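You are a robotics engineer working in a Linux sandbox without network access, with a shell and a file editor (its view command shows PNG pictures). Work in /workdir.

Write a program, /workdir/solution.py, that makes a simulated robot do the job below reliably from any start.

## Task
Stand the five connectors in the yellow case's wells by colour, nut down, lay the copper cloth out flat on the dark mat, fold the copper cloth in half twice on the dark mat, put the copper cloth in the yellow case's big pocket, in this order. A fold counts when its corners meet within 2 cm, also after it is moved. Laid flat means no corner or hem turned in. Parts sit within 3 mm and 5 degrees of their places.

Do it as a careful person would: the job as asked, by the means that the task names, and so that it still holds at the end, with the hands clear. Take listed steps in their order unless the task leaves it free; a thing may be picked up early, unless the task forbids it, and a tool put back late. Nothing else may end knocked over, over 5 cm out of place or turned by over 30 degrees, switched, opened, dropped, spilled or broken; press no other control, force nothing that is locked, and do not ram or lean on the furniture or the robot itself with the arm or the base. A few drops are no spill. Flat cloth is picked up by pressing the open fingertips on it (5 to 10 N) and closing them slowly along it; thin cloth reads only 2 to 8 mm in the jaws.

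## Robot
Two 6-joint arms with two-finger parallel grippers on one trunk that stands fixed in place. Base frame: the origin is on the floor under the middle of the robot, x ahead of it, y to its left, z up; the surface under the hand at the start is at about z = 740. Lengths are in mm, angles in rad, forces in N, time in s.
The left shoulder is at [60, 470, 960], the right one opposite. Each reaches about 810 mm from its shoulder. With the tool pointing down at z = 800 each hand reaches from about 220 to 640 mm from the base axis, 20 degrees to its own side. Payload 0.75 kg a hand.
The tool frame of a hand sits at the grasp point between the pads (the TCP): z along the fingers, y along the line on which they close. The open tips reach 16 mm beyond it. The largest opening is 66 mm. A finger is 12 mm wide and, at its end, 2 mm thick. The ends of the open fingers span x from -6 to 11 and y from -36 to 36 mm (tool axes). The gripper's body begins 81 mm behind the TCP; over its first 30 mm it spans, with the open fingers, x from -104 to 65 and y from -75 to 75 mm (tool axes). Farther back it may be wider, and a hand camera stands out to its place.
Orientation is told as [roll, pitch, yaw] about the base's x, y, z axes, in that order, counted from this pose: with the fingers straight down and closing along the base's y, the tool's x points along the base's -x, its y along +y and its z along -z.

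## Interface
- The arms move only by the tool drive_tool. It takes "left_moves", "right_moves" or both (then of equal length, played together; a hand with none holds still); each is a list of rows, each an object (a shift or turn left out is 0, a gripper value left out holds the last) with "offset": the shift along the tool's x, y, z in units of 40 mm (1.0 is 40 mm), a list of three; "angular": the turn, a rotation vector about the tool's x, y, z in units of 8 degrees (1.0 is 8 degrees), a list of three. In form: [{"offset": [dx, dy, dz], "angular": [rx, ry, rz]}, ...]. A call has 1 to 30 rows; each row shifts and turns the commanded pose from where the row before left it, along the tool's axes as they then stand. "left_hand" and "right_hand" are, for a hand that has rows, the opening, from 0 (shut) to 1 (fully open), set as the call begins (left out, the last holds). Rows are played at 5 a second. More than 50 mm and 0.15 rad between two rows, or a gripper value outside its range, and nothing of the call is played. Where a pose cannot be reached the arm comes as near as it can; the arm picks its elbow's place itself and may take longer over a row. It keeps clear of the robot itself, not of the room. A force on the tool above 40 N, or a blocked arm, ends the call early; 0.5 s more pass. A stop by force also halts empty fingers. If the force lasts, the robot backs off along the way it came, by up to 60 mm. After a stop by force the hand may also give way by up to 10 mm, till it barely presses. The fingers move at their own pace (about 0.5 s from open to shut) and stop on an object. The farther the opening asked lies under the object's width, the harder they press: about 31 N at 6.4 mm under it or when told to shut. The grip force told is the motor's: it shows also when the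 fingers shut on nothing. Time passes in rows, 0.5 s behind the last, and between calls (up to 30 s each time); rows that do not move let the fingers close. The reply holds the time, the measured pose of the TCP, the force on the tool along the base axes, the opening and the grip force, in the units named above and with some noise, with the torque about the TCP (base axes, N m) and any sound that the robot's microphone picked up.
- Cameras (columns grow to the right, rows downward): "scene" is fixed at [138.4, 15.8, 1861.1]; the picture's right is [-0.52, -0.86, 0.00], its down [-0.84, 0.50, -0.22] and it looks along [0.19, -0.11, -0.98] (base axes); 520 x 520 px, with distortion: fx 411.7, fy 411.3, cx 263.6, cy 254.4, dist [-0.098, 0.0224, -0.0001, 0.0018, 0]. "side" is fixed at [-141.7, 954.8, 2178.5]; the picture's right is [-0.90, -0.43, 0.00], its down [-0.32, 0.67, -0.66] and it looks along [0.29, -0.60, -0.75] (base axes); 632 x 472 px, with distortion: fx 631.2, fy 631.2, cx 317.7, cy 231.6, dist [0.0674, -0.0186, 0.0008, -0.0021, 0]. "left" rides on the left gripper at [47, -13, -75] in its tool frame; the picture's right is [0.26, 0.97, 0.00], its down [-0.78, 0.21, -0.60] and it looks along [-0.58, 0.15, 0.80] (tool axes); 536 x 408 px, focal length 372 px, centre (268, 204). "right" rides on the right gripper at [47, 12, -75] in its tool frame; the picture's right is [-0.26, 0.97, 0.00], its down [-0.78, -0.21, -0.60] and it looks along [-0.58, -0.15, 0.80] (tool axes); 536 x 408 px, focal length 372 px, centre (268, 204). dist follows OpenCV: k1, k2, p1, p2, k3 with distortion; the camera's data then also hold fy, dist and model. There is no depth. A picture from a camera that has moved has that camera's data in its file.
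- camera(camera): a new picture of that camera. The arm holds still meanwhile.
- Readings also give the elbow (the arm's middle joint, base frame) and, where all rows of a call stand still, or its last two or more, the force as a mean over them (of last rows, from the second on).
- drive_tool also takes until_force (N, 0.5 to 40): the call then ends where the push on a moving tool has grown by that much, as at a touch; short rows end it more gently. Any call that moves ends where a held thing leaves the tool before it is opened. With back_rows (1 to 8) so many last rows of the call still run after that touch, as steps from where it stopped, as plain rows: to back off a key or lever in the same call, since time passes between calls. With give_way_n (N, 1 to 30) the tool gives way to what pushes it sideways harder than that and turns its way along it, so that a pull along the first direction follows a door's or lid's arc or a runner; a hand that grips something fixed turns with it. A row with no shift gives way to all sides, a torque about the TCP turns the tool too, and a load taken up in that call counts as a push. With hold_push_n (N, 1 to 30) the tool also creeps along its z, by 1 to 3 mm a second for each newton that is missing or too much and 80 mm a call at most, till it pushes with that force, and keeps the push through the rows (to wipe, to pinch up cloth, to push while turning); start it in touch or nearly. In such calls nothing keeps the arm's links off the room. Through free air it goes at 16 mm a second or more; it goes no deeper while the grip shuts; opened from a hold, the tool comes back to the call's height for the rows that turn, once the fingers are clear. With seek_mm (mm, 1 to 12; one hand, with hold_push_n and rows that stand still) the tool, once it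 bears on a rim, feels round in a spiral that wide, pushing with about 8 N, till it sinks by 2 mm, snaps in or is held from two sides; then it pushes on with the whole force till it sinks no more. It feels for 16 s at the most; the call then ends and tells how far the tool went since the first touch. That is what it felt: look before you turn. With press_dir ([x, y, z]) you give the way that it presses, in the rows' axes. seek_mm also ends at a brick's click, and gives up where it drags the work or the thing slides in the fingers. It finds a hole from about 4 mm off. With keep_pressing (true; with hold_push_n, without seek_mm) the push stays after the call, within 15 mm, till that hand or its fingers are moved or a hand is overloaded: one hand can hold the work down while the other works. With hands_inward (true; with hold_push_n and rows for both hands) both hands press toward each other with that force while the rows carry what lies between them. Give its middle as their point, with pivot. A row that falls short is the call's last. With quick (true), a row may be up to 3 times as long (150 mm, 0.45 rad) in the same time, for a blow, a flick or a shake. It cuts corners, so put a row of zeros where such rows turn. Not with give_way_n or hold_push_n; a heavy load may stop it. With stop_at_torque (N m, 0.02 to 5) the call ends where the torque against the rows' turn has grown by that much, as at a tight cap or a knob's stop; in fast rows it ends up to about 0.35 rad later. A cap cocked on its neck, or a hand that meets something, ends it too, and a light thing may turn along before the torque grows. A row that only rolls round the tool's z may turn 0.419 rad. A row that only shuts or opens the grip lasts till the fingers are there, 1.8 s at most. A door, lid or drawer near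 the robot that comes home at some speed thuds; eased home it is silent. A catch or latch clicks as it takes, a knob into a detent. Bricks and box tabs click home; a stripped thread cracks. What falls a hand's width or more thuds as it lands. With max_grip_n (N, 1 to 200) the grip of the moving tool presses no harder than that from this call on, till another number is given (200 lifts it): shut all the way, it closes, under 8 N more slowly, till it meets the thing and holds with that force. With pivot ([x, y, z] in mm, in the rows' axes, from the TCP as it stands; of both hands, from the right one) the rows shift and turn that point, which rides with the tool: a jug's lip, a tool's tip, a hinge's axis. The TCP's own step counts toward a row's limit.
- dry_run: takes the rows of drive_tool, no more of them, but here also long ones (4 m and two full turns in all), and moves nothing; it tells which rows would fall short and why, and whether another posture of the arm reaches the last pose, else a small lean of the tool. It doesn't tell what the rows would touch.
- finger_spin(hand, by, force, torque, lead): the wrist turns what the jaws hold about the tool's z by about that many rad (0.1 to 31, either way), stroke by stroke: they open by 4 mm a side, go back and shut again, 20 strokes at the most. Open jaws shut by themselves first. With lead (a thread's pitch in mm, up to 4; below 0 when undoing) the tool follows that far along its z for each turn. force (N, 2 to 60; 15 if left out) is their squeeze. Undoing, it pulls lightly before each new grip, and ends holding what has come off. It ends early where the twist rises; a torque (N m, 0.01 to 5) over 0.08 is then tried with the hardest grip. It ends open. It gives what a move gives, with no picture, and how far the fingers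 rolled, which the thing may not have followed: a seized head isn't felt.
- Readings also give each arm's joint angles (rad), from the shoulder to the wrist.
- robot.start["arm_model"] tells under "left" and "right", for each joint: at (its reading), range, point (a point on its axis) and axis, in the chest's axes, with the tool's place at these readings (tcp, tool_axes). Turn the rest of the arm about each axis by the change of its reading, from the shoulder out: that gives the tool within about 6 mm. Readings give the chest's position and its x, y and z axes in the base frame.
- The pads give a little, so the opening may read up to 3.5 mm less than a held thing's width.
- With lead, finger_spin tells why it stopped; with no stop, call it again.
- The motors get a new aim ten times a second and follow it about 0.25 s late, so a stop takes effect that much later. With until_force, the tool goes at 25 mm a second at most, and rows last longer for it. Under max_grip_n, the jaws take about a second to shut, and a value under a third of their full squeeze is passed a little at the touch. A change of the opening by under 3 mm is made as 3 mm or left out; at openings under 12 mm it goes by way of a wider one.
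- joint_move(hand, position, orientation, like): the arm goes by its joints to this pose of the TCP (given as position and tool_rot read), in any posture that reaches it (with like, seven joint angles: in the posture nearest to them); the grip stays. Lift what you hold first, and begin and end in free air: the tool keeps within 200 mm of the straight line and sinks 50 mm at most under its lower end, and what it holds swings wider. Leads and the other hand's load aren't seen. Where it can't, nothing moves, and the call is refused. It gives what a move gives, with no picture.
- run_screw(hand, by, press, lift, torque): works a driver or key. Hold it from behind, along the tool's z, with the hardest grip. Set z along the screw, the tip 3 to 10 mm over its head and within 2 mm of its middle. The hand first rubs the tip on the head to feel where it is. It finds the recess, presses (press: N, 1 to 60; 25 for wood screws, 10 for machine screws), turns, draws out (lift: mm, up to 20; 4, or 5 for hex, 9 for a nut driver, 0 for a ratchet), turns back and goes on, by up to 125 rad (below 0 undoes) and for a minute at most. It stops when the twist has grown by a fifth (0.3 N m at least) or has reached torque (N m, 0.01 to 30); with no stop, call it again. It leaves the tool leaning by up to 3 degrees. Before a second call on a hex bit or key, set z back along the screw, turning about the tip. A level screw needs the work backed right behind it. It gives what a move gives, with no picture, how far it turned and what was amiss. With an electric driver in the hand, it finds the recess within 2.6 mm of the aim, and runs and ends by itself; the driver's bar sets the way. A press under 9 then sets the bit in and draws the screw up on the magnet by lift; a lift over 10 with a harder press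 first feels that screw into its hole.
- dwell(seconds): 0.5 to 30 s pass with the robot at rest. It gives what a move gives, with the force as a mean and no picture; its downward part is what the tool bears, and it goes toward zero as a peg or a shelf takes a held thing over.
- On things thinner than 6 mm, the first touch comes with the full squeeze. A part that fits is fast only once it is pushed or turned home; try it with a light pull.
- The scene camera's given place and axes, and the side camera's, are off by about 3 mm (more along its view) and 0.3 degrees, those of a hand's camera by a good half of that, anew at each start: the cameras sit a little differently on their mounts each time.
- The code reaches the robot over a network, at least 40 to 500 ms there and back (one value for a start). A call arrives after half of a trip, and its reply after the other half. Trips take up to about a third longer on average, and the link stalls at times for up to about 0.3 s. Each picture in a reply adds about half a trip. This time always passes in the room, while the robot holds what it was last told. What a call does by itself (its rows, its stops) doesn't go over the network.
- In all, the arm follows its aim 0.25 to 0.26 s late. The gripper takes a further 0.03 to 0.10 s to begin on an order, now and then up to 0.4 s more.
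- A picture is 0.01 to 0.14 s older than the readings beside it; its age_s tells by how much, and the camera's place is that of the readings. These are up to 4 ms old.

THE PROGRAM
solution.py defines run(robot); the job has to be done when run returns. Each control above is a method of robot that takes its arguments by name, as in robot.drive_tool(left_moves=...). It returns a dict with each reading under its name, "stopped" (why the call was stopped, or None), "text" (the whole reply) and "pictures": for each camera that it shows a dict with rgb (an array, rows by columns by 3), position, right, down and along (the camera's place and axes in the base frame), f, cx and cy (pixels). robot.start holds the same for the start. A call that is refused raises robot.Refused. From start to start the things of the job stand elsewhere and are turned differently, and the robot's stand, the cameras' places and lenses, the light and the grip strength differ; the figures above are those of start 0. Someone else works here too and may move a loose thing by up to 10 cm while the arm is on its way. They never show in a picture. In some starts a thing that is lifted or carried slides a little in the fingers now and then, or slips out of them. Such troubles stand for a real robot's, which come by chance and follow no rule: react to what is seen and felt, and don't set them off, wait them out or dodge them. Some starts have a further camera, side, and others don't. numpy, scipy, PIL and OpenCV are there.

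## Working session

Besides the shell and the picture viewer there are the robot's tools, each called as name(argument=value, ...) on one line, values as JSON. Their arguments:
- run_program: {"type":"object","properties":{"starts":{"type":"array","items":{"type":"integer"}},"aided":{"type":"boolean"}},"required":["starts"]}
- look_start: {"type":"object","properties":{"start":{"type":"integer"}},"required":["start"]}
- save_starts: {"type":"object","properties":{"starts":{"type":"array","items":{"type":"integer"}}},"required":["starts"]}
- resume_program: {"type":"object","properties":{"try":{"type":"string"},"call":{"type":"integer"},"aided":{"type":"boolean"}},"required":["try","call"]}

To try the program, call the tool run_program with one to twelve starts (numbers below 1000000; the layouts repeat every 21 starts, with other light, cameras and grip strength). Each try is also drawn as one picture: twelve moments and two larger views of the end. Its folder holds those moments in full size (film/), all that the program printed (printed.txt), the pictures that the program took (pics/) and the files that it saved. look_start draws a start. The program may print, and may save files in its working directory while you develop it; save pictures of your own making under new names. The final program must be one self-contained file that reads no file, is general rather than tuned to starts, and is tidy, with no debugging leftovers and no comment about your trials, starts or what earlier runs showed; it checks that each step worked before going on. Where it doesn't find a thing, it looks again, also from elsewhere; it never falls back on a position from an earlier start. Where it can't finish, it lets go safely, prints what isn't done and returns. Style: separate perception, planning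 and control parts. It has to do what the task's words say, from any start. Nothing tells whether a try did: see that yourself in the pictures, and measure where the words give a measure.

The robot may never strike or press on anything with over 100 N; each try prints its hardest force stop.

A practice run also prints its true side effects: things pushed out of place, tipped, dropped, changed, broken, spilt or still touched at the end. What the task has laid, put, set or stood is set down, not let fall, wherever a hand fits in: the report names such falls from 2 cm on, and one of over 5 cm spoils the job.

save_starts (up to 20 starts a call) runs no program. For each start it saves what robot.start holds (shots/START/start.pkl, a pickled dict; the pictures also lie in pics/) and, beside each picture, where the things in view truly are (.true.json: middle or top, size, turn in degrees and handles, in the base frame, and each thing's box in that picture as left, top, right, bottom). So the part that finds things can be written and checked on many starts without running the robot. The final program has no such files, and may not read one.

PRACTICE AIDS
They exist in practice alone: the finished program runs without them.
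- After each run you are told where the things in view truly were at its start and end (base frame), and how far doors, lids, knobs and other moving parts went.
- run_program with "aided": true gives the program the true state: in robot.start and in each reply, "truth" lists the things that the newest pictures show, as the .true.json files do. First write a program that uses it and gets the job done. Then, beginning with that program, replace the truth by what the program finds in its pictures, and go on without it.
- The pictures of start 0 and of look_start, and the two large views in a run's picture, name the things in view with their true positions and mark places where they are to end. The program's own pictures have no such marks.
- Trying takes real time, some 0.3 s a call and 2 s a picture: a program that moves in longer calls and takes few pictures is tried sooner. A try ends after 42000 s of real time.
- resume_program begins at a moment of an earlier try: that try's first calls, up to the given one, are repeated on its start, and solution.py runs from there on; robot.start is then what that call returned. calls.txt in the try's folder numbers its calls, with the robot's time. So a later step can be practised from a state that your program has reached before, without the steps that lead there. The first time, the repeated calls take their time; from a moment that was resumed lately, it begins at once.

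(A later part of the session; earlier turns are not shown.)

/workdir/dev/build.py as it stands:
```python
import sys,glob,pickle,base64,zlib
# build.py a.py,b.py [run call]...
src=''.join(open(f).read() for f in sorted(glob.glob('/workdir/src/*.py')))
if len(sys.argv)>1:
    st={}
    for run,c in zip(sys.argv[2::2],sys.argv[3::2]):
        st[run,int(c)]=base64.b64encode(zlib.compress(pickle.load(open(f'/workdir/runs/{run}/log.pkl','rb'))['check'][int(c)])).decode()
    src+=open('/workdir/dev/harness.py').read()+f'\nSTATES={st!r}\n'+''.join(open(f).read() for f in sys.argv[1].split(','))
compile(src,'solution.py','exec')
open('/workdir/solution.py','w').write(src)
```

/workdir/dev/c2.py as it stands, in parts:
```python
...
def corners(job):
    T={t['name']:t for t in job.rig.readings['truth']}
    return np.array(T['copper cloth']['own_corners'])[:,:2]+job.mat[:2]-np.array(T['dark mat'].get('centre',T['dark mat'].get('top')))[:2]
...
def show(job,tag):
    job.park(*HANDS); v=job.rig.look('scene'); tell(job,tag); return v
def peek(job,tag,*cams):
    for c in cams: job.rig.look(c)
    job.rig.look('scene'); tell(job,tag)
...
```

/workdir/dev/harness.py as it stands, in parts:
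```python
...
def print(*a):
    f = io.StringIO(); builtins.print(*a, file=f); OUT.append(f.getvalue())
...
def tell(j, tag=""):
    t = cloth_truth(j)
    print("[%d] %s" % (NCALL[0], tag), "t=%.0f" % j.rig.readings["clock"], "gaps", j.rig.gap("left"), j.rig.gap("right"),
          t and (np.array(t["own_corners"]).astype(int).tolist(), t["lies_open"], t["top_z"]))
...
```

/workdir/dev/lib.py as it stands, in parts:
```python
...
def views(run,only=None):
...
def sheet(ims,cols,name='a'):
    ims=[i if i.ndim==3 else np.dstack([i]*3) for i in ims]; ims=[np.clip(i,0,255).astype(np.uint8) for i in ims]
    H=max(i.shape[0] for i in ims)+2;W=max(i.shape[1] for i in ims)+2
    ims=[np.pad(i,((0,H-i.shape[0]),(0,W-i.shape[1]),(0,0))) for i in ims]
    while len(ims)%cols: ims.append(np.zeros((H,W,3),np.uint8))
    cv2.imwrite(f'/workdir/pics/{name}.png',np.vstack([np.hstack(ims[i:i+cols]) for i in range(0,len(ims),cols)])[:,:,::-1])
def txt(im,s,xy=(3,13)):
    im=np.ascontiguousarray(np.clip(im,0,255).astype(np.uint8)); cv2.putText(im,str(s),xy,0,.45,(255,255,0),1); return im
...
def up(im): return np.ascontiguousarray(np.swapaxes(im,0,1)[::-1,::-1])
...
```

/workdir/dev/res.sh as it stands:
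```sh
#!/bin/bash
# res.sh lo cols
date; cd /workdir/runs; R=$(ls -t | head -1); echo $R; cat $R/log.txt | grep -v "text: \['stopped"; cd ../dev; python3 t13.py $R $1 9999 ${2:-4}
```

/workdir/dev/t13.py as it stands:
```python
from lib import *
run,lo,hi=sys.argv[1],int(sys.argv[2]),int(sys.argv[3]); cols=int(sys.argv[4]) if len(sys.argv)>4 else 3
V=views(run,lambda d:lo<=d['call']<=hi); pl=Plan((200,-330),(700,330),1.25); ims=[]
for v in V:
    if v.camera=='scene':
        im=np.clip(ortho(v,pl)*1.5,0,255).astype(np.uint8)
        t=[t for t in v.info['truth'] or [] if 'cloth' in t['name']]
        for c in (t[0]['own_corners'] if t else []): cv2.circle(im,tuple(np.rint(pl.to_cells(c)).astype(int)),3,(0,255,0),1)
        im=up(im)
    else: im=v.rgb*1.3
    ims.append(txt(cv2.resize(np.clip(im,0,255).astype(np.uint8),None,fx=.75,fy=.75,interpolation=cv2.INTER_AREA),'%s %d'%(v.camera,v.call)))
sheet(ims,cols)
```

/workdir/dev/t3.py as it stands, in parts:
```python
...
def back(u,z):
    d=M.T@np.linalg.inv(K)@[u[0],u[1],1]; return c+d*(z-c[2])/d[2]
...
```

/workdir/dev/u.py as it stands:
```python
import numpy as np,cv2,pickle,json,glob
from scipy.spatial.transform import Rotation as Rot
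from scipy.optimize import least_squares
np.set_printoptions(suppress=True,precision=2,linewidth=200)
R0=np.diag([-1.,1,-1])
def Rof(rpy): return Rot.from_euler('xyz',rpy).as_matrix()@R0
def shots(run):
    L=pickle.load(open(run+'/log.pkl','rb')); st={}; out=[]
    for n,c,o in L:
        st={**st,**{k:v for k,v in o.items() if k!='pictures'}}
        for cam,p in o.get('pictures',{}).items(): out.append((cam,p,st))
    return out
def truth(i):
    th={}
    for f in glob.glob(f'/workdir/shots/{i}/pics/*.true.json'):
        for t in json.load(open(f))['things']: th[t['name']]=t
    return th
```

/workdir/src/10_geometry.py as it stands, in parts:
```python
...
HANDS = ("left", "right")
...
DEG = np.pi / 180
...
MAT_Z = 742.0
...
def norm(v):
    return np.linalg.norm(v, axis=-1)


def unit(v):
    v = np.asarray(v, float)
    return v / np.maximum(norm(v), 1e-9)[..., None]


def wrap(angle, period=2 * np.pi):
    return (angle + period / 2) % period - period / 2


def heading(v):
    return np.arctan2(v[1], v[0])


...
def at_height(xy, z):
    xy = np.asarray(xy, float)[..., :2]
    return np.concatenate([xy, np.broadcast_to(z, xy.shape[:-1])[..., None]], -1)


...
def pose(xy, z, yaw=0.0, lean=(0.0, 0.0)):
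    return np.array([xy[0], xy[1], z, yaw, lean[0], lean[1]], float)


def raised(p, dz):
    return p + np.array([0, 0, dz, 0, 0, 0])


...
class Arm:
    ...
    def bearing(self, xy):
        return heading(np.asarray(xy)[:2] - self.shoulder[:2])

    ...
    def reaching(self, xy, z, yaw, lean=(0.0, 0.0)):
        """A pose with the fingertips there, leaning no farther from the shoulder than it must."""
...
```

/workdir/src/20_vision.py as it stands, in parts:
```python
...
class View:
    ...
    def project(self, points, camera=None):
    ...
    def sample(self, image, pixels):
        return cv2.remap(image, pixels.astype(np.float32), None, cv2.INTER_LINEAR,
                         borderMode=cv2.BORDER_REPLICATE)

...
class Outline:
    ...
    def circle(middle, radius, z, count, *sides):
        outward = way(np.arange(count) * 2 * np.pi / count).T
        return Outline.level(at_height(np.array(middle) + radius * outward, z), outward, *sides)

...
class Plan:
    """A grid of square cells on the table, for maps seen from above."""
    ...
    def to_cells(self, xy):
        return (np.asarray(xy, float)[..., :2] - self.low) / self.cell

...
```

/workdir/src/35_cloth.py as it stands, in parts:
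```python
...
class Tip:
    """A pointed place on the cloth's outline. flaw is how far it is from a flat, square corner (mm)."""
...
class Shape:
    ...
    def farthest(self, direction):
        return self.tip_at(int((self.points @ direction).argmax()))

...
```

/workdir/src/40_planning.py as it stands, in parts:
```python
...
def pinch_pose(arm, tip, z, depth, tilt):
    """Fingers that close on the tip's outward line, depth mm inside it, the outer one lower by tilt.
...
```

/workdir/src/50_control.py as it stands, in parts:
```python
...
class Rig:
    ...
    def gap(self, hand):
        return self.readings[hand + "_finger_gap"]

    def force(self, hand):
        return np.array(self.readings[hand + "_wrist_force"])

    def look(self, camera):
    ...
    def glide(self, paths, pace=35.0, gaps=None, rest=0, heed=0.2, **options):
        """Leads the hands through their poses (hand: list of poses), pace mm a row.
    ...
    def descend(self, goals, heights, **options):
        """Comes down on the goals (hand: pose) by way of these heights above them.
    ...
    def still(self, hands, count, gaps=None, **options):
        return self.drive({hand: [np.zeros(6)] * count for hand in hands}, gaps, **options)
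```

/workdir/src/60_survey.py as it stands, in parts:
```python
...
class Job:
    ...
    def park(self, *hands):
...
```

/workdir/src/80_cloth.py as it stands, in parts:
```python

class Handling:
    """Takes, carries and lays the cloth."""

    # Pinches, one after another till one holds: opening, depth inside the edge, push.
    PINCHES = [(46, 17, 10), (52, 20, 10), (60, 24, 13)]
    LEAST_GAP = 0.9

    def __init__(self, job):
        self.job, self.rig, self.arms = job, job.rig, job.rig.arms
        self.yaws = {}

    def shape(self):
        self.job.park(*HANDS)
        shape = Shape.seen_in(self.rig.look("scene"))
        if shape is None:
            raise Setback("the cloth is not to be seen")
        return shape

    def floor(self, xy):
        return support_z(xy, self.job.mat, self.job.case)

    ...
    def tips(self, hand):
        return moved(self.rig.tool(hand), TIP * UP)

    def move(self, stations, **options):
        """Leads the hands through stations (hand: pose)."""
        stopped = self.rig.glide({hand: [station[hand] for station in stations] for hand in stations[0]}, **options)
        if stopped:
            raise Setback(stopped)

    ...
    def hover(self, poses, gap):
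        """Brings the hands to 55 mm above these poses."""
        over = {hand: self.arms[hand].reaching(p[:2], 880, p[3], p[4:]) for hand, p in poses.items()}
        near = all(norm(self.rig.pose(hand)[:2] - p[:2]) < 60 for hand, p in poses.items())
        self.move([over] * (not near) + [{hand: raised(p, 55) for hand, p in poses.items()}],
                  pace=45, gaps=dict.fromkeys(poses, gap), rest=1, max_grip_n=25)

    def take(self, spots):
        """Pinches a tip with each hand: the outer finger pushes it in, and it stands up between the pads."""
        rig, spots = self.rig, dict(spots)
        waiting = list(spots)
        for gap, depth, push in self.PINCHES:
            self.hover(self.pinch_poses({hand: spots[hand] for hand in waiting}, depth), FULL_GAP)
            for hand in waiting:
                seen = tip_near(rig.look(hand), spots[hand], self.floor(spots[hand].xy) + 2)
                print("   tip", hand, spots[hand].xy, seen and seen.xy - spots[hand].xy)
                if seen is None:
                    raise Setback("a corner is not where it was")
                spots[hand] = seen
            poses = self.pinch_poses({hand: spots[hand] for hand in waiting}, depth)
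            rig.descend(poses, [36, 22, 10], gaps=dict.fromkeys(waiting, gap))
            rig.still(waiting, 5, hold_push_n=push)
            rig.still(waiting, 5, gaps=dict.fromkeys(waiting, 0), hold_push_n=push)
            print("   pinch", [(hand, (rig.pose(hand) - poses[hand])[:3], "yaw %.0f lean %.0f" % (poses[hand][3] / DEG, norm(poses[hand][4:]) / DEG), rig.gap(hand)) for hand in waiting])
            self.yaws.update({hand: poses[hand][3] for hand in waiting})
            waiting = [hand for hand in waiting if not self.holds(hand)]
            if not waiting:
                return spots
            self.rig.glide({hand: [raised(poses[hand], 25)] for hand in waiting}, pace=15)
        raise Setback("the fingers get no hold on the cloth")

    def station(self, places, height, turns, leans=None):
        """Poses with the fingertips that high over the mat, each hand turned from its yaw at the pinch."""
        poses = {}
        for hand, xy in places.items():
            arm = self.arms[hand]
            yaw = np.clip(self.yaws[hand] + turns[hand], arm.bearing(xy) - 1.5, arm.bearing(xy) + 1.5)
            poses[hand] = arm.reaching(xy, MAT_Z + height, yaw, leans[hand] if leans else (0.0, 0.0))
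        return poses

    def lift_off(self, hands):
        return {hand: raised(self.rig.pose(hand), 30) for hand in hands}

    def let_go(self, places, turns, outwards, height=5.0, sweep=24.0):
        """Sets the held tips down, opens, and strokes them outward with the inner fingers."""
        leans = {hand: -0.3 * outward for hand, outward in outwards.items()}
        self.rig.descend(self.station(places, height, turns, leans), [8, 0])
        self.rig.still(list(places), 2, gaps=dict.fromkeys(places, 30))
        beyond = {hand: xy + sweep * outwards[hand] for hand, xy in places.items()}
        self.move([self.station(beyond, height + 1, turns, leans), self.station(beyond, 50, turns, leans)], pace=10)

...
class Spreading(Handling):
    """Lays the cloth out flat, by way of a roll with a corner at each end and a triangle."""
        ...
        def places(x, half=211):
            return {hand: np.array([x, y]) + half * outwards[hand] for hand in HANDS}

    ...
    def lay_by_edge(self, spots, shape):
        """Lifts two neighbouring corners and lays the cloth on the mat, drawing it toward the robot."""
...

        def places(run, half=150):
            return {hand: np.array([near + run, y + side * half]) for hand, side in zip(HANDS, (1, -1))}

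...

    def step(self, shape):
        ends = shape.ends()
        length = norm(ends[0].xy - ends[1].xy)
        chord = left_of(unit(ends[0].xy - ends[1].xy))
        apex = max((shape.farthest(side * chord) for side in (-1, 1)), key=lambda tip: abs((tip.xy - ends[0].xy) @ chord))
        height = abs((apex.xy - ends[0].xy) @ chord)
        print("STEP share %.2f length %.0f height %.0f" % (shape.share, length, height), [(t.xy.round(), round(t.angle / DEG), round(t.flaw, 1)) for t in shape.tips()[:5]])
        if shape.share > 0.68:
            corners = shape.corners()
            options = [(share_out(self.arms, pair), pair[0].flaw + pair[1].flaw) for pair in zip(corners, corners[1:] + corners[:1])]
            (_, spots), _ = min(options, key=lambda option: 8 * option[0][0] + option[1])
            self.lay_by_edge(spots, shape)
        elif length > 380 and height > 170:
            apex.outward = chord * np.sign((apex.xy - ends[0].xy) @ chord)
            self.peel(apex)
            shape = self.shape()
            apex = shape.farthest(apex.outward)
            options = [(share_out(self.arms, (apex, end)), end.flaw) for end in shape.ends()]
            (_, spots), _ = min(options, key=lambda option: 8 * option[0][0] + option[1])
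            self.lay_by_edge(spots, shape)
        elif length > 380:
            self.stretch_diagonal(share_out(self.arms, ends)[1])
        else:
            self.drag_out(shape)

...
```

View /workdir/pics/a.png

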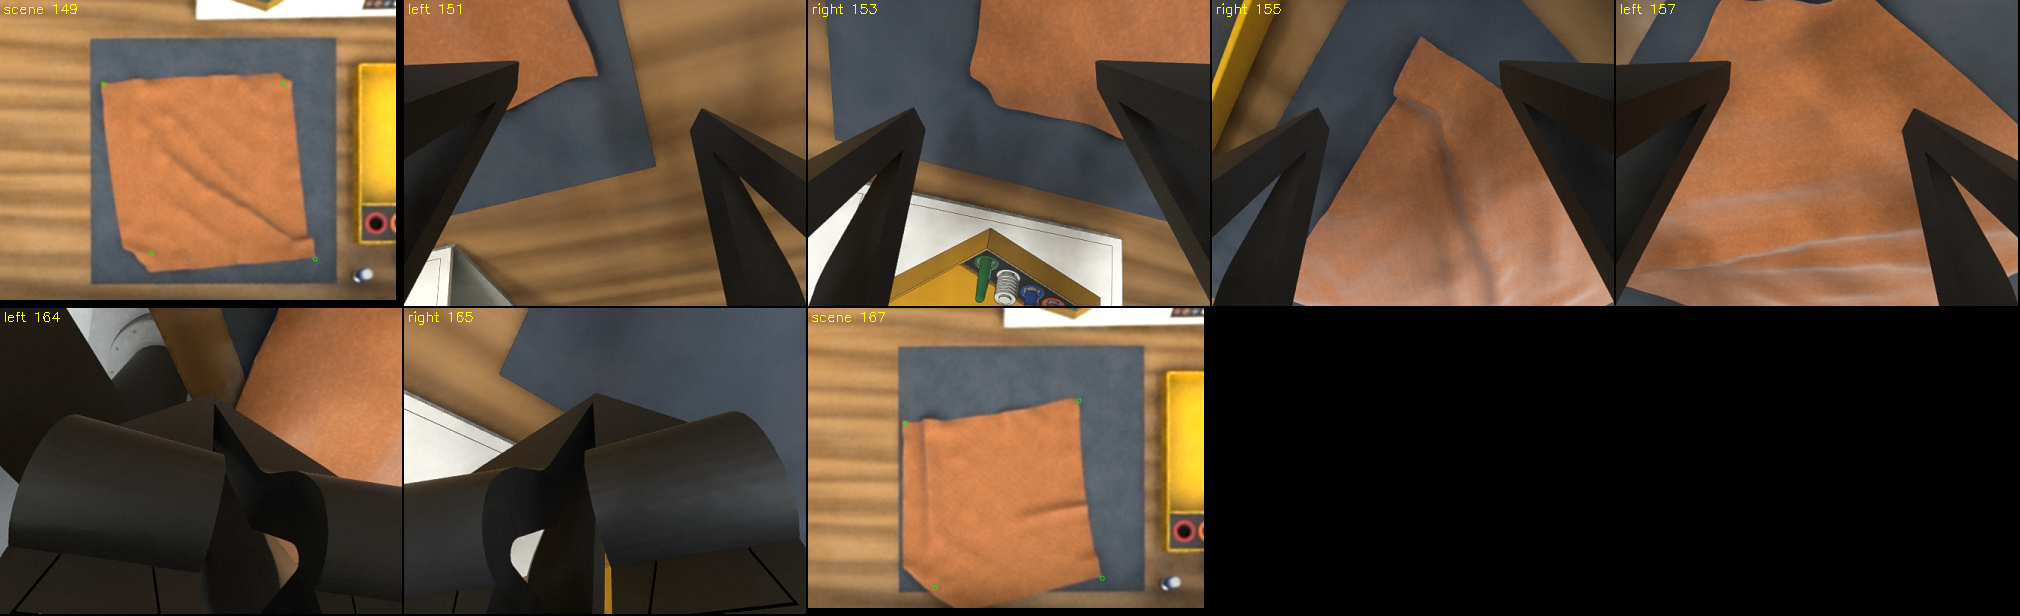

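```bash
cd /workdir/dev; python3 - <<'E'
from lib import *
ims=[]
for s in range(12):
    r='024_start%d'%s
    V=views(r,lambda d:d['camera']=='scene' and 36<d['call']<63)
    V=[V[0],V[-1]]
    for v,pl in zip(V,(Plan((230,110),(600,480),1.25),Plan((250,-260),(620,330),1.25))):
        im=np.clip(v.sample(v.rgb,v.project(at_height(pl.xy,748)))*1.5,0,255).astype(np.uint8); cell=lambda p:tuple(np.rint(pl.to_cells(p)).astype(int))
        t=[t for t in v.info['truth'] or [] if 'cloth' in t['name']]
        for i,k in enumerate(t[0]['own_corners'] if t else []): cv2.circle(im,cell(k),3,[(0,255,0),(0,0,255),(255,255,255),(0,0,255)][i],1)
        if v is V[0]: a=up(im)
        else: ims.append(txt(np.hstack([a,up(im)]),'%d %d'%(s,v.call)))
sheet(ims,2)
E
```

```text
(no output)
```

View /workdir/pics/a.png

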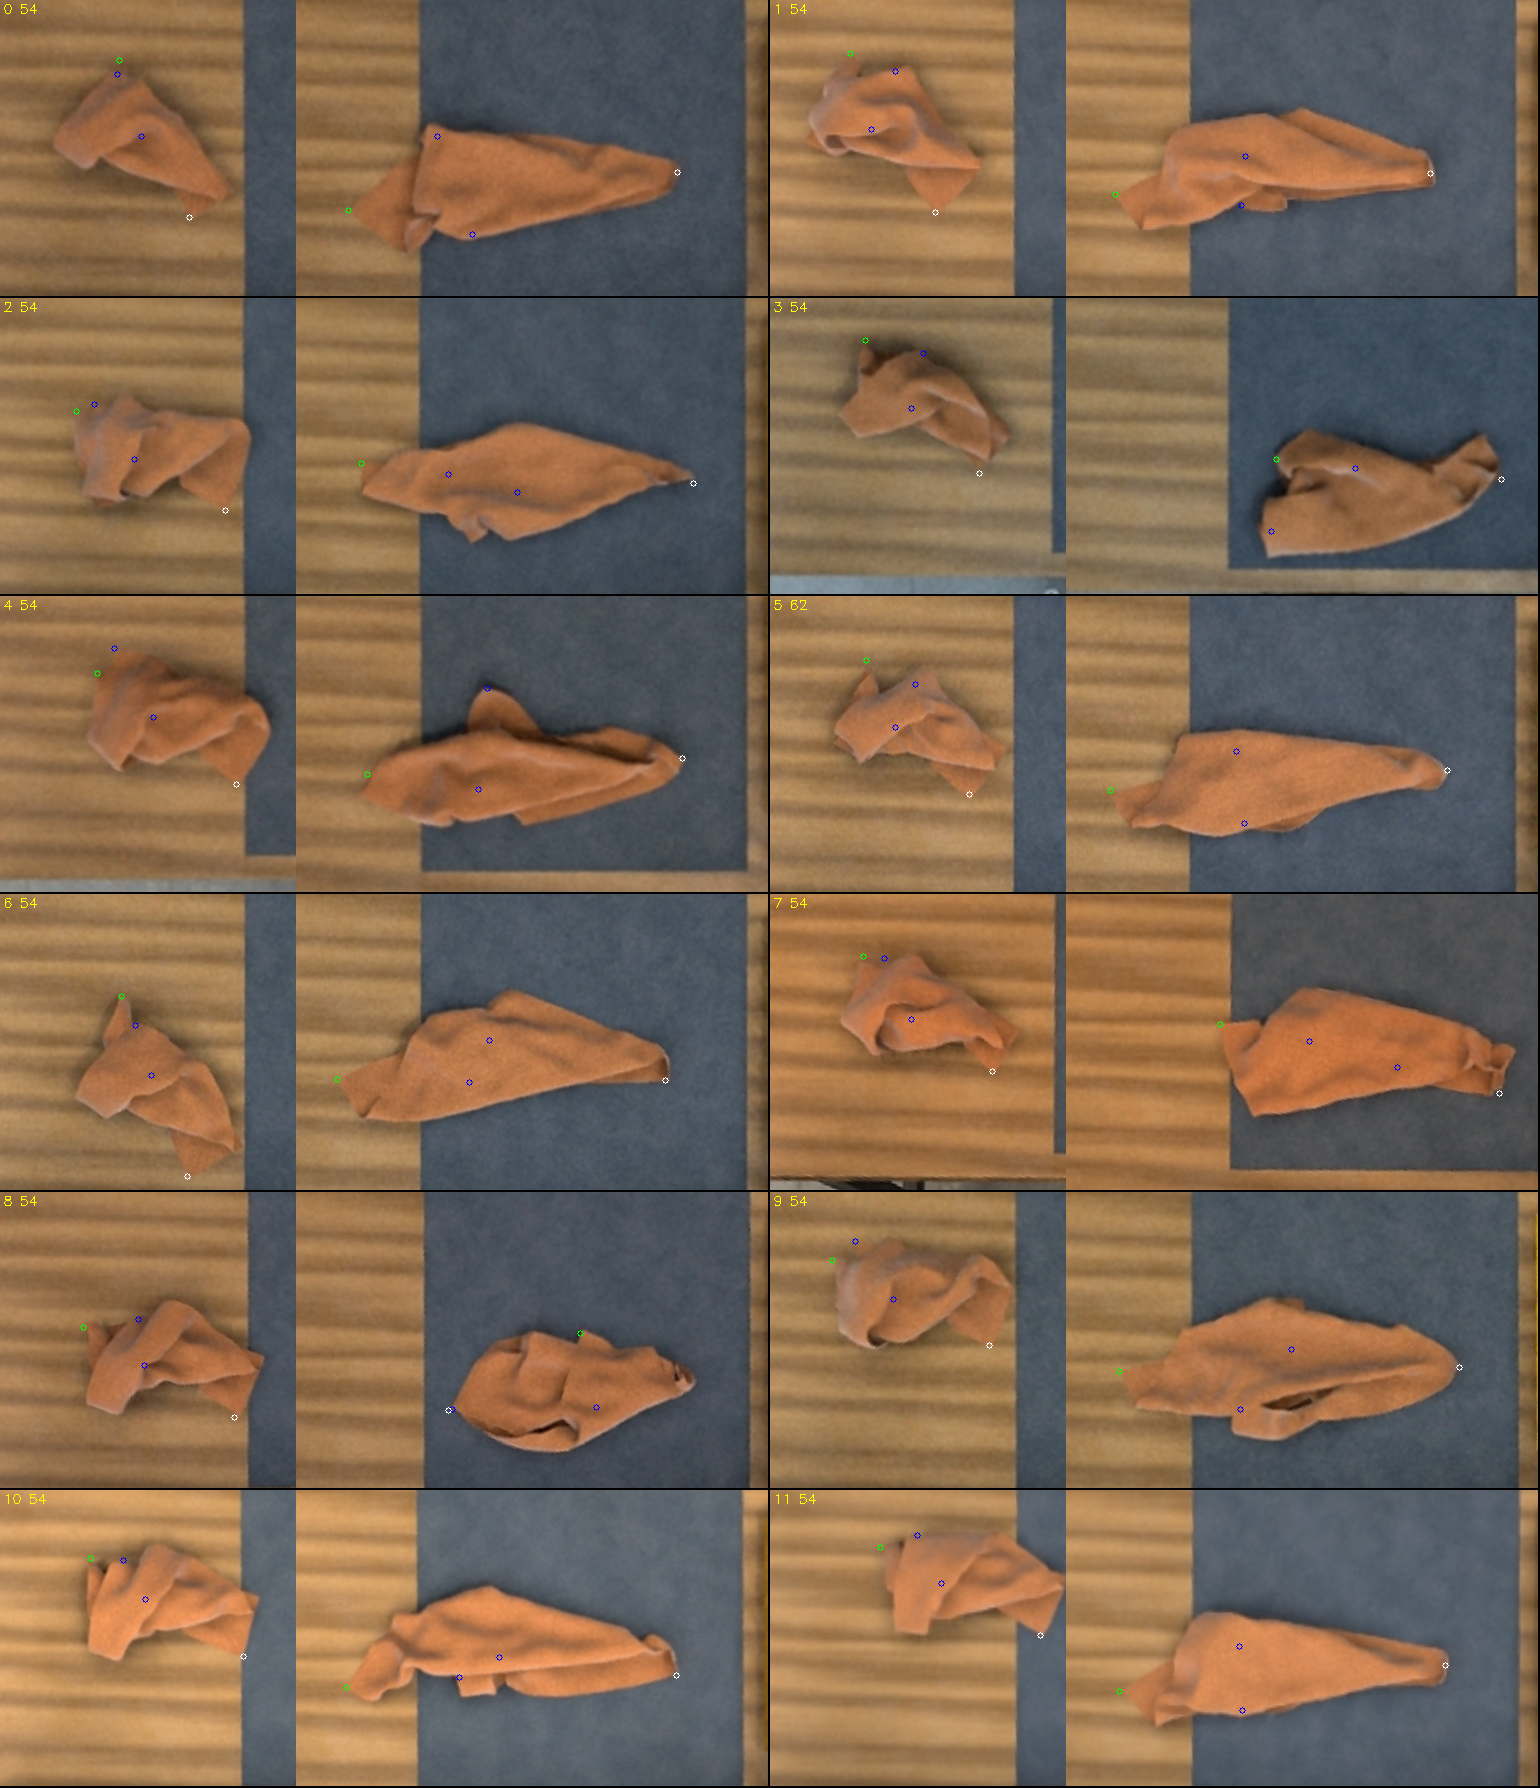

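```bash
cd /workdir/dev; cat > e12.py <<'E'
def closeup(job,c,m):
    rig=job.rig
    h='left' if c[1]>job.mat[1] else 'right'; a=rig.arms[h]
    rig.glide({h:[a.reaching(c,800,a.bearing(c))]},pace=45,gaps={h:66},rest=1); rig.look(h)
def pin(S,hand,xy,push,along):
    rig=S.rig; arm=S.arms[hand]; b=arm.bearing(xy); yaw=b+wrap(heading(along)+np.pi/2-b,np.pi)
    p=arm.reaching(xy,MAT_Z+3,yaw); S.hover({hand:p},0); rig.descend({hand:p},[25,10]); rig.still([hand],4,hold_push_n=push,keep_pressing=True)
    print('pin',(rig.pose(hand)-p)[:3],rig.force(hand)); return p
def experiment(job):
    rig=job.rig; S=Spreading(job); shape=S.shape(); tell(job,'start'); T=shape.corners()
    print([(t.xy,t.flaw) for t in T])
    box=shape.box(); d=unit([1,-1]); bad=shape.farthest(-d); good=shape.farthest(d); good.outward=d
    good=S.take({'right':good})['right']
    at=box[np.argmin(box@d)]; at=at+d*((bad.xy-at)@d+14)
    p=pin(S,'left',at,3,d); rig.look('left')
    z={'right':0}
    S.move([S.station({'right':good.xy-20*d+r*d},h,z) for r,h in ((20,25),(55,110))],pace=8); print('pulled',rig.force('left'),rig.force('right'),rig.gap('right'),(rig.pose('left')-p)[:3]); peek(job,'pulled','left')
    S.move([S.station({'right':good.xy-20*d+r*d},h,z) for r,h in ((70,190),)],pace=8); print('pulled',rig.force('left'),rig.force('right'),rig.gap('right'),(rig.pose('left')-p)[:3]); peek(job,'pulled','left')
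    rig.glide({'left':[raised(p,60)]},gaps={'left':66},pace=20); rig.look('left')
    S.move([S.station({'right':good.xy+60*d},50,z)],pace=15)
    S.let_go({'right':good.xy+65*d},z,{'right':d}); rig.look('right'); show(job,'end')
E
python3 build.py c2.py,e12.py 024_start10 148
```

```text
(no output)
```

resume_program(try="024_start10", call=148, aided=true)

```text
start 10: the program ran to its end; ended at 314 s after 1 calls; force stops 0; side effects: none; picture: runs/026_start10/film.png
truly, at the start (base frame, mm): red attenuator middle [260.0, -393.0, 768.0], turned -94.0 degrees; orange attenuator middle [312.0, -530.0, 768.0], turned 177.0 degrees; blue attenuator middle [239.0, -267.0, 768.0], turned -89.0 degrees; white finned load middle [295.0, -594.0, 769.0], turned 68.0 degrees; green stub aerial middle [258.0, -348.0, 780.0], turned -85.0 degrees; copper cloth middle [457.0, 287.0, 759.0], its own corners [[514.0, 366.0, 754.0], [463.0, 298.0, 741.0], [391.0, 175.0, 743.0], [511.0, 325.0, 747.0]], 21% lying open; dark mat top [430.0, -30.0, 742.0], turned -90.0 degrees; yellow case's big pocket top [465.0, -375.0, 744.0], turned -90.0 degrees; yellow case middle [435.0, -375.0, 757.0], turned -90.0 degrees
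truly, at the end (base frame, mm): red attenuator middle [260.0, -393.0, 768.0], turned -94.0 degrees; orange attenuator middle [312.0, -530.0, 768.0], turned 177.0 degrees; blue attenuator middle [239.0, -267.0, 768.0], turned -89.0 degrees; white finned load middle [295.0, -594.0, 769.0], turned 68.0 degrees; green stub aerial middle [258.0, -348.0, 780.0], turned -85.0 degrees; copper cloth middle [409.0, -19.0, 745.0], its own corners [[559.0, 156.0, 750.0], [560.0, -144.0, 743.0], [267.0, -196.0, 751.0], [276.0, 78.0, 747.0]], 93% lying open; dark mat top [430.0, -30.0, 742.0], turned -90.0 degrees; yellow case's big pocket top [465.0, -375.0, 744.0], turned -90.0 degrees
EXCEPTION
```

```bash
cd /workdir/dev; ./res.sh 0 5
```

```text
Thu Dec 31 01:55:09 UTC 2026
026_start10
resumed ('024_start10', 148) 314.1 314.2
[149] start t=314 gaps 30.0 29.8 ([[559, 156, 750], [560, -144, 743], [267, -196, 751], [276, 78, 747]], 0.93, 756.0)
[(array([ 269.81, -196.48]), np.float64(11.540041644111927)), (array([ 565.83, -156.19]), np.float64(11.633346960202118)), (array([560.12, 161.89]), np.float64(2.611052438493245)), (array([244.9 ,  82.39]), np.float64(14.316329148561667))]
ast):
  File "solution.py", line 1636, in run
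    experiment(job)
  File "solution.py", line 1755, in experiment
    good=S.take({'right':good})['right']
  File "solution.py", line 1438, in take
    self.hover(self.pinch_poses({hand: spots[hand] for hand in waiting}, depth), FULL_GAP)
  File "solution.py", line 1420, in pinch_poses
    poses = {hand: pinch_pose(self.arms[hand], tip, self.floor(tip.xy), depth, 1.5 * DEG)
  File "solution.py", line 1668, in pinch_pose
    A=job.rig.arms[hand]; b=A.bearing(xy); rel=wrap(closing+np.pi/2-b,np.pi)
AttributeError: 'Arm' object has no attribute 'rig'
```

View /workdir/pics/a.png

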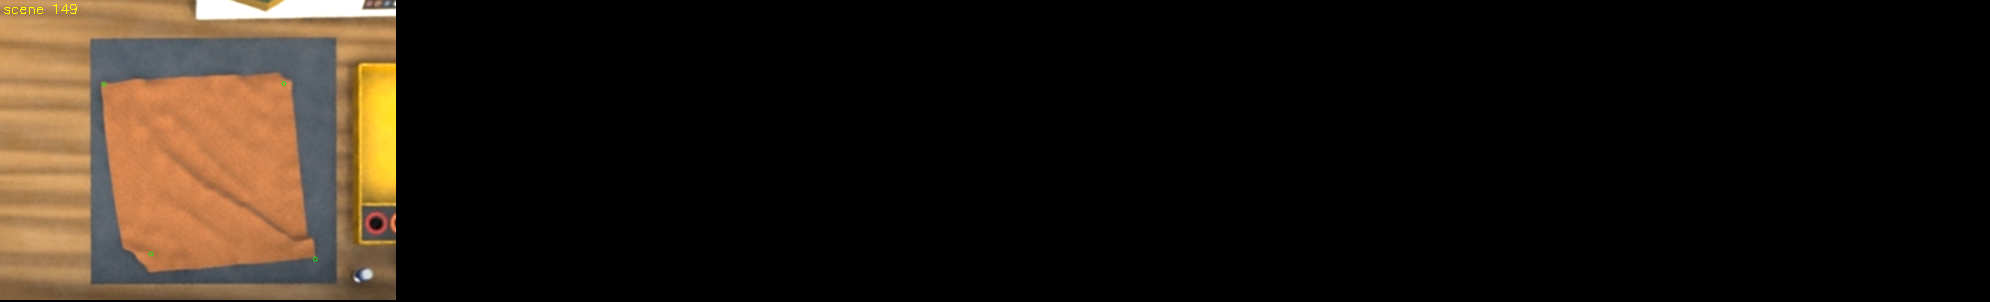

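```bash
cd /workdir/dev; cat > c3.py <<'E'
def corners(job):
    T={t['name']:t for t in job.rig.readings['truth']}
    return np.array(T['copper cloth']['own_corners'])[:,:2]+job.mat[:2]-np.array(T['dark mat'].get('centre',T['dark mat'].get('top')))[:2]
def show(job,tag):
    job.park(*HANDS); v=job.rig.look('scene'); tell(job,tag); return v
def peek(job,tag,*cams):
    for c in cams: job.rig.look(c)
    job.rig.look('scene'); tell(job,tag)
E
python3 build.py c3.py,e12.py 024_start10 148
```

```text
(no output)
```

resume_program(try="024_start10", call=148, aided=true)

```text
start 10: the program ran to its end; ended at 365 s after 29 calls; force stops 0; side effects: none; picture: runs/027_start10/film.png
truly, at the start (base frame, mm): red attenuator middle [260.0, -393.0, 768.0], turned -94.0 degrees; orange attenuator middle [312.0, -530.0, 768.0], turned 177.0 degrees; blue attenuator middle [239.0, -267.0, 768.0], turned -89.0 degrees; white finned load middle [295.0, -594.0, 769.0], turned 68.0 degrees; green stub aerial middle [258.0, -348.0, 780.0], turned -85.0 degrees; copper cloth middle [457.0, 287.0, 759.0], its own corners [[514.0, 366.0, 754.0], [463.0, 298.0, 741.0], [391.0, 175.0, 743.0], [511.0, 325.0, 747.0]], 21% lying open; dark mat top [430.0, -30.0, 742.0], turned -90.0 degrees; yellow case's big pocket top [465.0, -375.0, 744.0], turned -90.0 degrees; yellow case middle [435.0, -375.0, 757.0], turned -90.0 degrees
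truly, at the end (base frame, mm): red attenuator middle [260.0, -393.0, 768.0], turned -94.0 degrees; orange attenuator middle [312.0, -530.0, 768.0], turned 177.0 degrees; blue attenuator middle [239.0, -267.0, 768.0], turned -89.0 degrees; white finned load middle [295.0, -594.0, 769.0], turned 68.0 degrees; green stub aerial middle [258.0, -348.0, 780.0], turned -85.0 degrees; copper cloth middle [581.0, -172.0, 752.0], its own corners [[638.0, -5.0, 754.0], [629.0, -216.0, 756.0], [419.0, -244.0, 760.0], [493.0, -144.0, 743.0]], 39% lying open; dark mat top [430.0, -30.0, 742.0], turned -90.0 degrees; yellow case's big pocket top [465.0, -375.0, 744.0], turned -90.0 degrees
```

```bash
cd /workdir/dev; ./res.sh 0 5
```

```text
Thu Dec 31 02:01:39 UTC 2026
027_start10
resumed ('024_start10', 148) 314.1 314.2
[149] start t=314 gaps 30.0 29.8 ([[559, 156, 750], [560, -144, 743], [267, -196, 751], [276, 78, 747]], 0.93, 756.0)
[(array([ 269.78, -195.93]), np.float64(9.78751748253869)), (array([ 565.97, -156.77]), np.float64(11.528197607158429)), (array([560.95, 161.69]), np.float64(1.7719116215372772)), (array([245.05,  83.1 ]), np.float64(14.529407230537135))]
   tip right [ 565.97 -156.77] [-1.62  3.38]
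   pinch [('right', array([-5.36, 14.3 ,  0.69]), 'yaw 45 lean 2', 2.5)]
pin [0.79 1.48 2.64] [0.7 0.7 1.1]
pulled [0.2 0.  4.3] [-2.  2. -2.] 2.3 [0.68 1.09 1.04]
[164] pulled t=342 gaps 0.0 2.3 ([[568, 95, 750], [583, -177, 821], [304, -207, 752], [276, 77, 743]], 0.84, 844.0)
pulled [1.8 1.  6.5] [ 0.2  0.4 -2.3] 2.3 [ 0.68  1.36 -1.25]
[167] pulled t=346 gaps 0.0 2.3 ([[638, -2, 746], [607, -197, 935], [418, -248, 755], [492, -143, 743]], 0.32, 957.0)
[177] end t=365 gaps 65.5 30.2 ([[638, -5, 754], [629, -216, 756], [419, -244, 760], [493, -144, 743]], 0.39, 784.0)
```

View /workdir/pics/a.png

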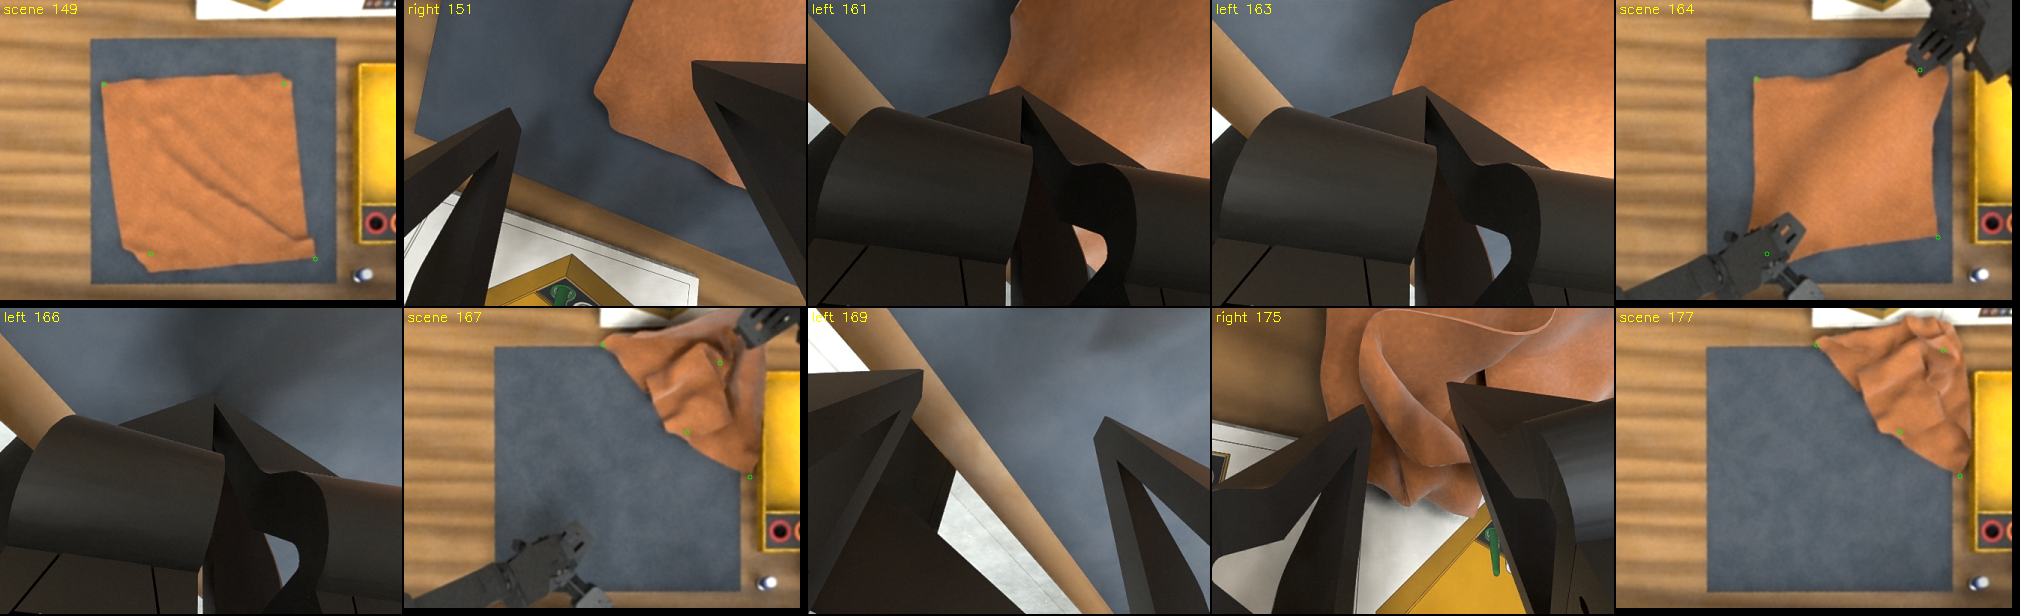

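```bash
cd /workdir/runs; python3 - <<'E'
import re,numpy as np
np.set_printoptions(suppress=True,precision=1,linewidth=200)
for s in range(12):
    L=open(f'024_start{s}/log.txt').read().split('\n'); tip={}; R={'left':[],'right':[]}
    for l in L:
        m=re.match(r'\s+tip (\w+) \[(.*?)\]',l)
        if m: tip[m[1]]=np.array(m[2].split(),float)
        for m in re.finditer(r"\('(\w+)', array\(\[(.*?)\]\), 'yaw (-?\d+) lean (\d+)', ([\d.]+)\)",l):
            d=np.array(m[2].split(','),float); yaw=np.radians(float(m[3])); sh=np.array([60,470 if m[1]=='left' else -470]); r=tip[m[1]]-sh; n=np.linalg.norm(r); r/=n
            R[m[1]].append('r%3.0f:rad%3.0f tan%3.0f z%2.0f g%s'%(n,d[:2]@r,d[0]*-r[1]+d[1]*r[0],d[2],m[5]))
    for h in R: print(s,h[0],' | '.join(R[h]))
E
```

```text
0 l r352:rad  6 tan -0 z 7 g2.1 | r361:rad  4 tan -2 z 5 g1.9 | r555:rad  6 tan  6 z 5 g2.5 | r423:rad  5 tan  2 z 6 g2.1 | r645:rad  6 tan-12 z 5 g1.7
0 r r474:rad  5 tan 10 z-0 g1.9 | r556:rad  6 tan  9 z-0 g1.9 | r349:rad  5 tan  1 z-0 g1.9 | r583:rad  1 tan-10 z-0 g2.9
1 l r338:rad  4 tan  2 z 3 g1.8 | r373:rad  2 tan -4 z 3 g2.2 | r539:rad  7 tan -4 z 4 g2.4 | r421:rad  4 tan -1 z 4 g3.2 | r643:rad  8 tan 10 z 5 g2.0
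1 r r479:rad  4 tan  3 z 2 g2.0 | r591:rad 11 tan -7 z 2 g2.6 | r356:rad  6 tan  0 z 1 g2.4 | r557:rad  1 tan 11 z 1 g1.8
2 l r387:rad  3 tan  4 z 3 g1.7 | r390:rad  5 tan -2 z 3 g11.0 | r565:rad  8 tan-10 z 7 g2.9 | r566:rad  6 tan  8 z 3 g2.6 | r453:rad  7 tan  2 z 3 g2.3
2 r r454:rad  7 tan  7 z 0 g2.0 | r559:rad  1 tan 13 z 1 g2.0 | r579:rad  5 tan  9 z 1 g2.0 | r361:rad  7 tan  0 z-1 g11.3
3 l r415:rad  5 tan  2 z 5 g2.7 | r458:rad  9 tan  2 z 4 g2.4 | r499:rad  8 tan -4 z 5 g2.4 | r505:rad  8 tan  7 z 4 g1.5 | r437:rad 12 tan-10 z 5 g1.8
3 r r397:rad  6 tan  2 z-0 g1.8
4 l r420:rad  4 tan  6 z 4 g2.0 | r380:rad  6 tan -3 z 5 g2.3 | r547:rad  6 tan -5 z 4 g2.6 | r667:rad 17 tan  9 z 9 g3.3 | r532:rad 10 tan 10 z 6 g8.6
4 r r475:rad  9 tan  8 z 1 g2.0 | r590:rad  8 tan -5 z 3 g2.6
5 l r376:rad  5 tan  4 z 4 g0.0 | r375:rad  5 tan -0 z 3 g2.0 | r360:rad  8 tan -0 z 3 g2.4 | r541:rad  6 tan -8 z 3 g2.2 | r413:rad  8 tan  3 z 3 g2.3 | r649:rad  9 tan 12 z 5 g2.5
5 r r469:rad  4 tan  5 z 1 g10.4 | r585:rad  8 tan -9 z 1 g2.2 | r374:rad  5 tan  0 z 0 g1.6 | r567:rad  0 tan 18 z-0 g1.9
6 l r294:rad  4 tan -1 z 1 g1.9 | r379:rad  5 tan -3 z 2 g1.9 | r536:rad  7 tan -3 z 4 g1.9 | r400:rad  4 tan -4 z 2 g6.5 | r683:rad 12 tan 12 z 6 g3.1
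6 r r474:rad  6 tan  6 z 2 g2.1 | r603:rad 13 tan -8 z 3 g2.5 | r374:rad 10 tan -1 z 1 g2.5 | r592:rad  1 tan  8 z 2 g2.3
7 l r477:rad  3 tan -1 z 5 g2.9 | r468:rad  3 tan  2 z 4 g2.6 | r491:rad  5 tan -4 z 3 g2.0 | r482:rad 10 tan  3 z 5 g2.9 | r439:rad  5 tan -7 z 6 g1.7
7 r r425:rad  7 tan  9 z 2 g6.7
8 l r293:rad  1 tan -2 z 6 g2.4 | r444:rad  5 tan -5 z 4 g3.2 | r451:rad  9 tan -1 z 3 g3.6 | r674:rad 11 tan  9 z 6 g2.8 | r379:rad  7 tan  1 z 6 g4.8
8 r 
9 l r439:rad  5 tan  2 z 2 g1.9 | r387:rad  9 tan -4 z 3 g2.2 | r559:rad  6 tan  6 z 3 g2.4 | r406:rad  7 tan  1 z 2 g1.9 | r633:rad  4 tan-12 z 4 g1.9
9 r r462:rad  9 tan  4 z 1 g2.2 | r539:rad 10 tan 10 z 0 g1.9 | r366:rad  9 tan -1 z 3 g1.6 | r567:rad  2 tan -8 z 4 g1.9
10 l r442:rad  0 tan  5 z 2 g1.7 | r374:rad  4 tan -5 z 4 g2.1 | r536:rad  3 tan -8 z 4 g1.7 | r406:rad 11 tan -4 z 3 g1.7 | r625:rad  7 tan 11 z 6 g2.3
10 r r467:rad  6 tan  6 z 1 g1.5 | r568:rad  9 tan -4 z 1 g10.8 | r370:rad  6 tan -2 z 1 g2.3 | r589:rad  2 tan 14 z 1 g1.7
11 l r489:rad  5 tan  7 z 3 g1.9 | r374:rad  3 tan -3 z 3 g1.9 | r561:rad  9 tan  8 z 3 g7.9 | r421:rad  5 tan -0 z 3 g2.9 | r436:rad  8 tan  2 z 2 g2.4
11 r r475:rad  3 tan  7 z 1 g2.4 | r548:rad  5 tan 11 z 1 g1.9 | r361:rad 10 tan  1 z 2 g1.9 | r345:rad  4 tan  0 z 2 g1.7
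```

```bash
cd /workdir; python3 - <<'E'
s=open('src/80_cloth.py').read()
s=s.replace("PINCHES = [(46, 17, 10), (52, 20, 10), (60, 24, 13)]","PINCHES = [(38, 11, 8), (46, 17, 10), (56, 22, 12)]")
s=s.replace("""        self.yaws = {}
""","""        self.yaws = {}
        self.touch = dict.fromkeys(HANDS, 2.0)
""")
s=s.replace("pinch_pose(self.arms[hand], tip, self.floor(tip.xy), depth, 1.5 * DEG)","pinch_pose(self.arms[hand], tip, self.floor(tip.xy) + self.touch[hand], depth, 1.5 * DEG)")
s=s.replace("""            rig.still(waiting, 5, hold_push_n=push)
""","""            if DEBUG: [rig.look(h) for h in waiting]; print("   before", [(rig.pose(h) - poses[h])[:3] for h in waiting])
            rig.still(waiting, 5, hold_push_n=push)
            if DEBUG: [rig.look(h) for h in waiting]
            print("   pressed", [(rig.pose(h) - poses[h])[:3] for h in waiting])
            for hand in waiting:
                self.touch[hand] += 0.6 * np.clip(rig.pose(hand)[2] - poses[hand][2], -4, 4)
""")
s=s.replace("""            self.yaws.update(""","""            if DEBUG: [rig.look(h) for h in waiting]
            self.yaws.update(""")
s=s.replace("arm.reaching(xy, MAT_Z + height, yaw,","arm.reaching(xy, MAT_Z + self.touch[hand] + height, yaw,")
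s=s.replace("height=5.0, sweep=24.0","height=3.0, sweep=24.0")
s=s.replace("class Handling:","DEBUG = False\nclass Handling:")
a=s.index("        def places(run, half=150):"); b=s.index("    def step(self")
s=s[:a]+'''        def places(run, half=143):
            return {hand: np.array([near + run, y + side * half]) for hand, side in zip(HANDS, (1, -1))}

        half_way = {hand: (spots[hand].xy + xy) / 2 for hand, xy in places(200, 135).items()}
        self.move([self.lift_off(HANDS), self.station(half_way, 170, {hand: swing / 2 for hand in HANDS}),
                   self.station(places(230, 140), 320, turns), self.station(places(320), 345, turns)], pace=25, rest=3)
        self.move([self.station(places(run), height, turns) for run, height in
                   ((260, 270), (170, 215), (60, 215), (20, 345), (330, 345))], pace=25, rest=4)
        print("   hung", flips); self.rig.look("scene")
        self.move([self.station(places(run), height, turns) for run, height in ((295, 290), (150, 135), (35, 30))], pace=20)
        self.let_go(places(0), turns, outwards)

    def brush(self, tips):
        """Passes the fingertips outward just above corners: a flap that lies on top is turned back."""
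        def poses(run):
            out = {}
            for hand, tip in tips.items():
                arm, xy = self.arms[hand], tip.xy + run * tip.outward
                yaw = arm.bearing(tip.xy) + wrap(heading(tip.outward) + np.pi / 2 - arm.bearing(tip.xy), np.pi)
                out[hand] = arm.reaching(xy, MAT_Z + self.touch[hand] + 3, yaw, 0.3 * tip.outward)
            return out

        self.hover(poses(-70), 0)
        self.rig.descend(poses(-70), [25, 10, 3, 0])
        for run in (-50, -30, -10, 15):
            self.rig.descend(poses(run), [0])
            print("   brush", run, [(self.rig.pose(h) - p)[:3] for h, p in poses(run).items()])
        self.move([{hand: raised(p, 55) for hand, p in poses(20).items()}], pace=20)

'''+s[b:]
open('src/80_cloth.py','w').write(s)
E
cd dev; cat > e12.py <<'E'
def experiment(job):
    global DEBUG
    rig=job.rig; S=Spreading(job); shape=S.shape(); tell(job,'start'); S.touch={'left':4.,'right':1.}
    DEBUG=True
    T={}
    for h,d in (('left',unit([1,1])),('right',unit([1,-1]))): T[h]=shape.farthest(d); T[h].outward=d
    S.lay_by_edge(T,shape); [rig.look(h) for h in HANDS]
    shape=S.shape(); tell(job,'laid'); box=shape.box()
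    T={h:Tip(box[np.argmax(box@d)],d) for h,d in (('left',unit([1,1])),('right',unit([1,-1])))}
    S.hover({h:S.arms[h].reaching(t.xy-20*t.outward,MAT_Z,S.arms[h].bearing(t.xy)) for h,t in T.items()},66); [rig.look(h) for h in HANDS]
    S.brush(T); show(job,'brushed')
E
python3 build.py c3.py,e12.py 024_start10 148
```

```text
(no output)
```

resume_program(try="024_start10", call=148, aided=true)

```text
start 10: the program ran to its end; ended at 356 s after 24 calls; force stops 0; side effects: none; picture: runs/028_start10/film.png
truly, at the start (base frame, mm): red attenuator middle [260.0, -393.0, 768.0], turned -94.0 degrees; orange attenuator middle [312.0, -530.0, 768.0], turned 177.0 degrees; blue attenuator middle [239.0, -267.0, 768.0], turned -89.0 degrees; white finned load middle [295.0, -594.0, 769.0], turned 68.0 degrees; green stub aerial middle [258.0, -348.0, 780.0], turned -85.0 degrees; copper cloth middle [457.0, 287.0, 759.0], its own corners [[514.0, 366.0, 754.0], [463.0, 298.0, 741.0], [391.0, 175.0, 743.0], [511.0, 325.0, 747.0]], 21% lying open; dark mat top [430.0, -30.0, 742.0], turned -90.0 degrees; yellow case's big pocket top [465.0, -375.0, 744.0], turned -90.0 degrees; yellow case middle [435.0, -375.0, 757.0], turned -90.0 degrees
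truly, at the end (base frame, mm): red attenuator middle [260.0, -393.0, 768.0], turned -94.0 degrees; orange attenuator middle [312.0, -530.0, 768.0], turned 177.0 degrees; blue attenuator middle [239.0, -267.0, 768.0], turned -89.0 degrees; white finned load middle [295.0, -594.0, 769.0], turned 68.0 degrees; green stub aerial middle [258.0, -348.0, 780.0], turned -85.0 degrees; copper cloth middle [426.0, -39.0, 744.0], its own corners [[276.0, 135.0, 743.0], [283.0, -159.0, 752.0], [573.0, -219.0, 743.0], [576.0, 73.0, 755.0]], 98% lying open; dark mat top [430.0, -30.0, 742.0], turned -90.0 degrees; yellow case's big pocket top [465.0, -375.0, 744.0], turned -90.0 degrees; yellow case middle [435.0, -375.0, 757.0], turned -90.0 degrees
EXCEPTION
```

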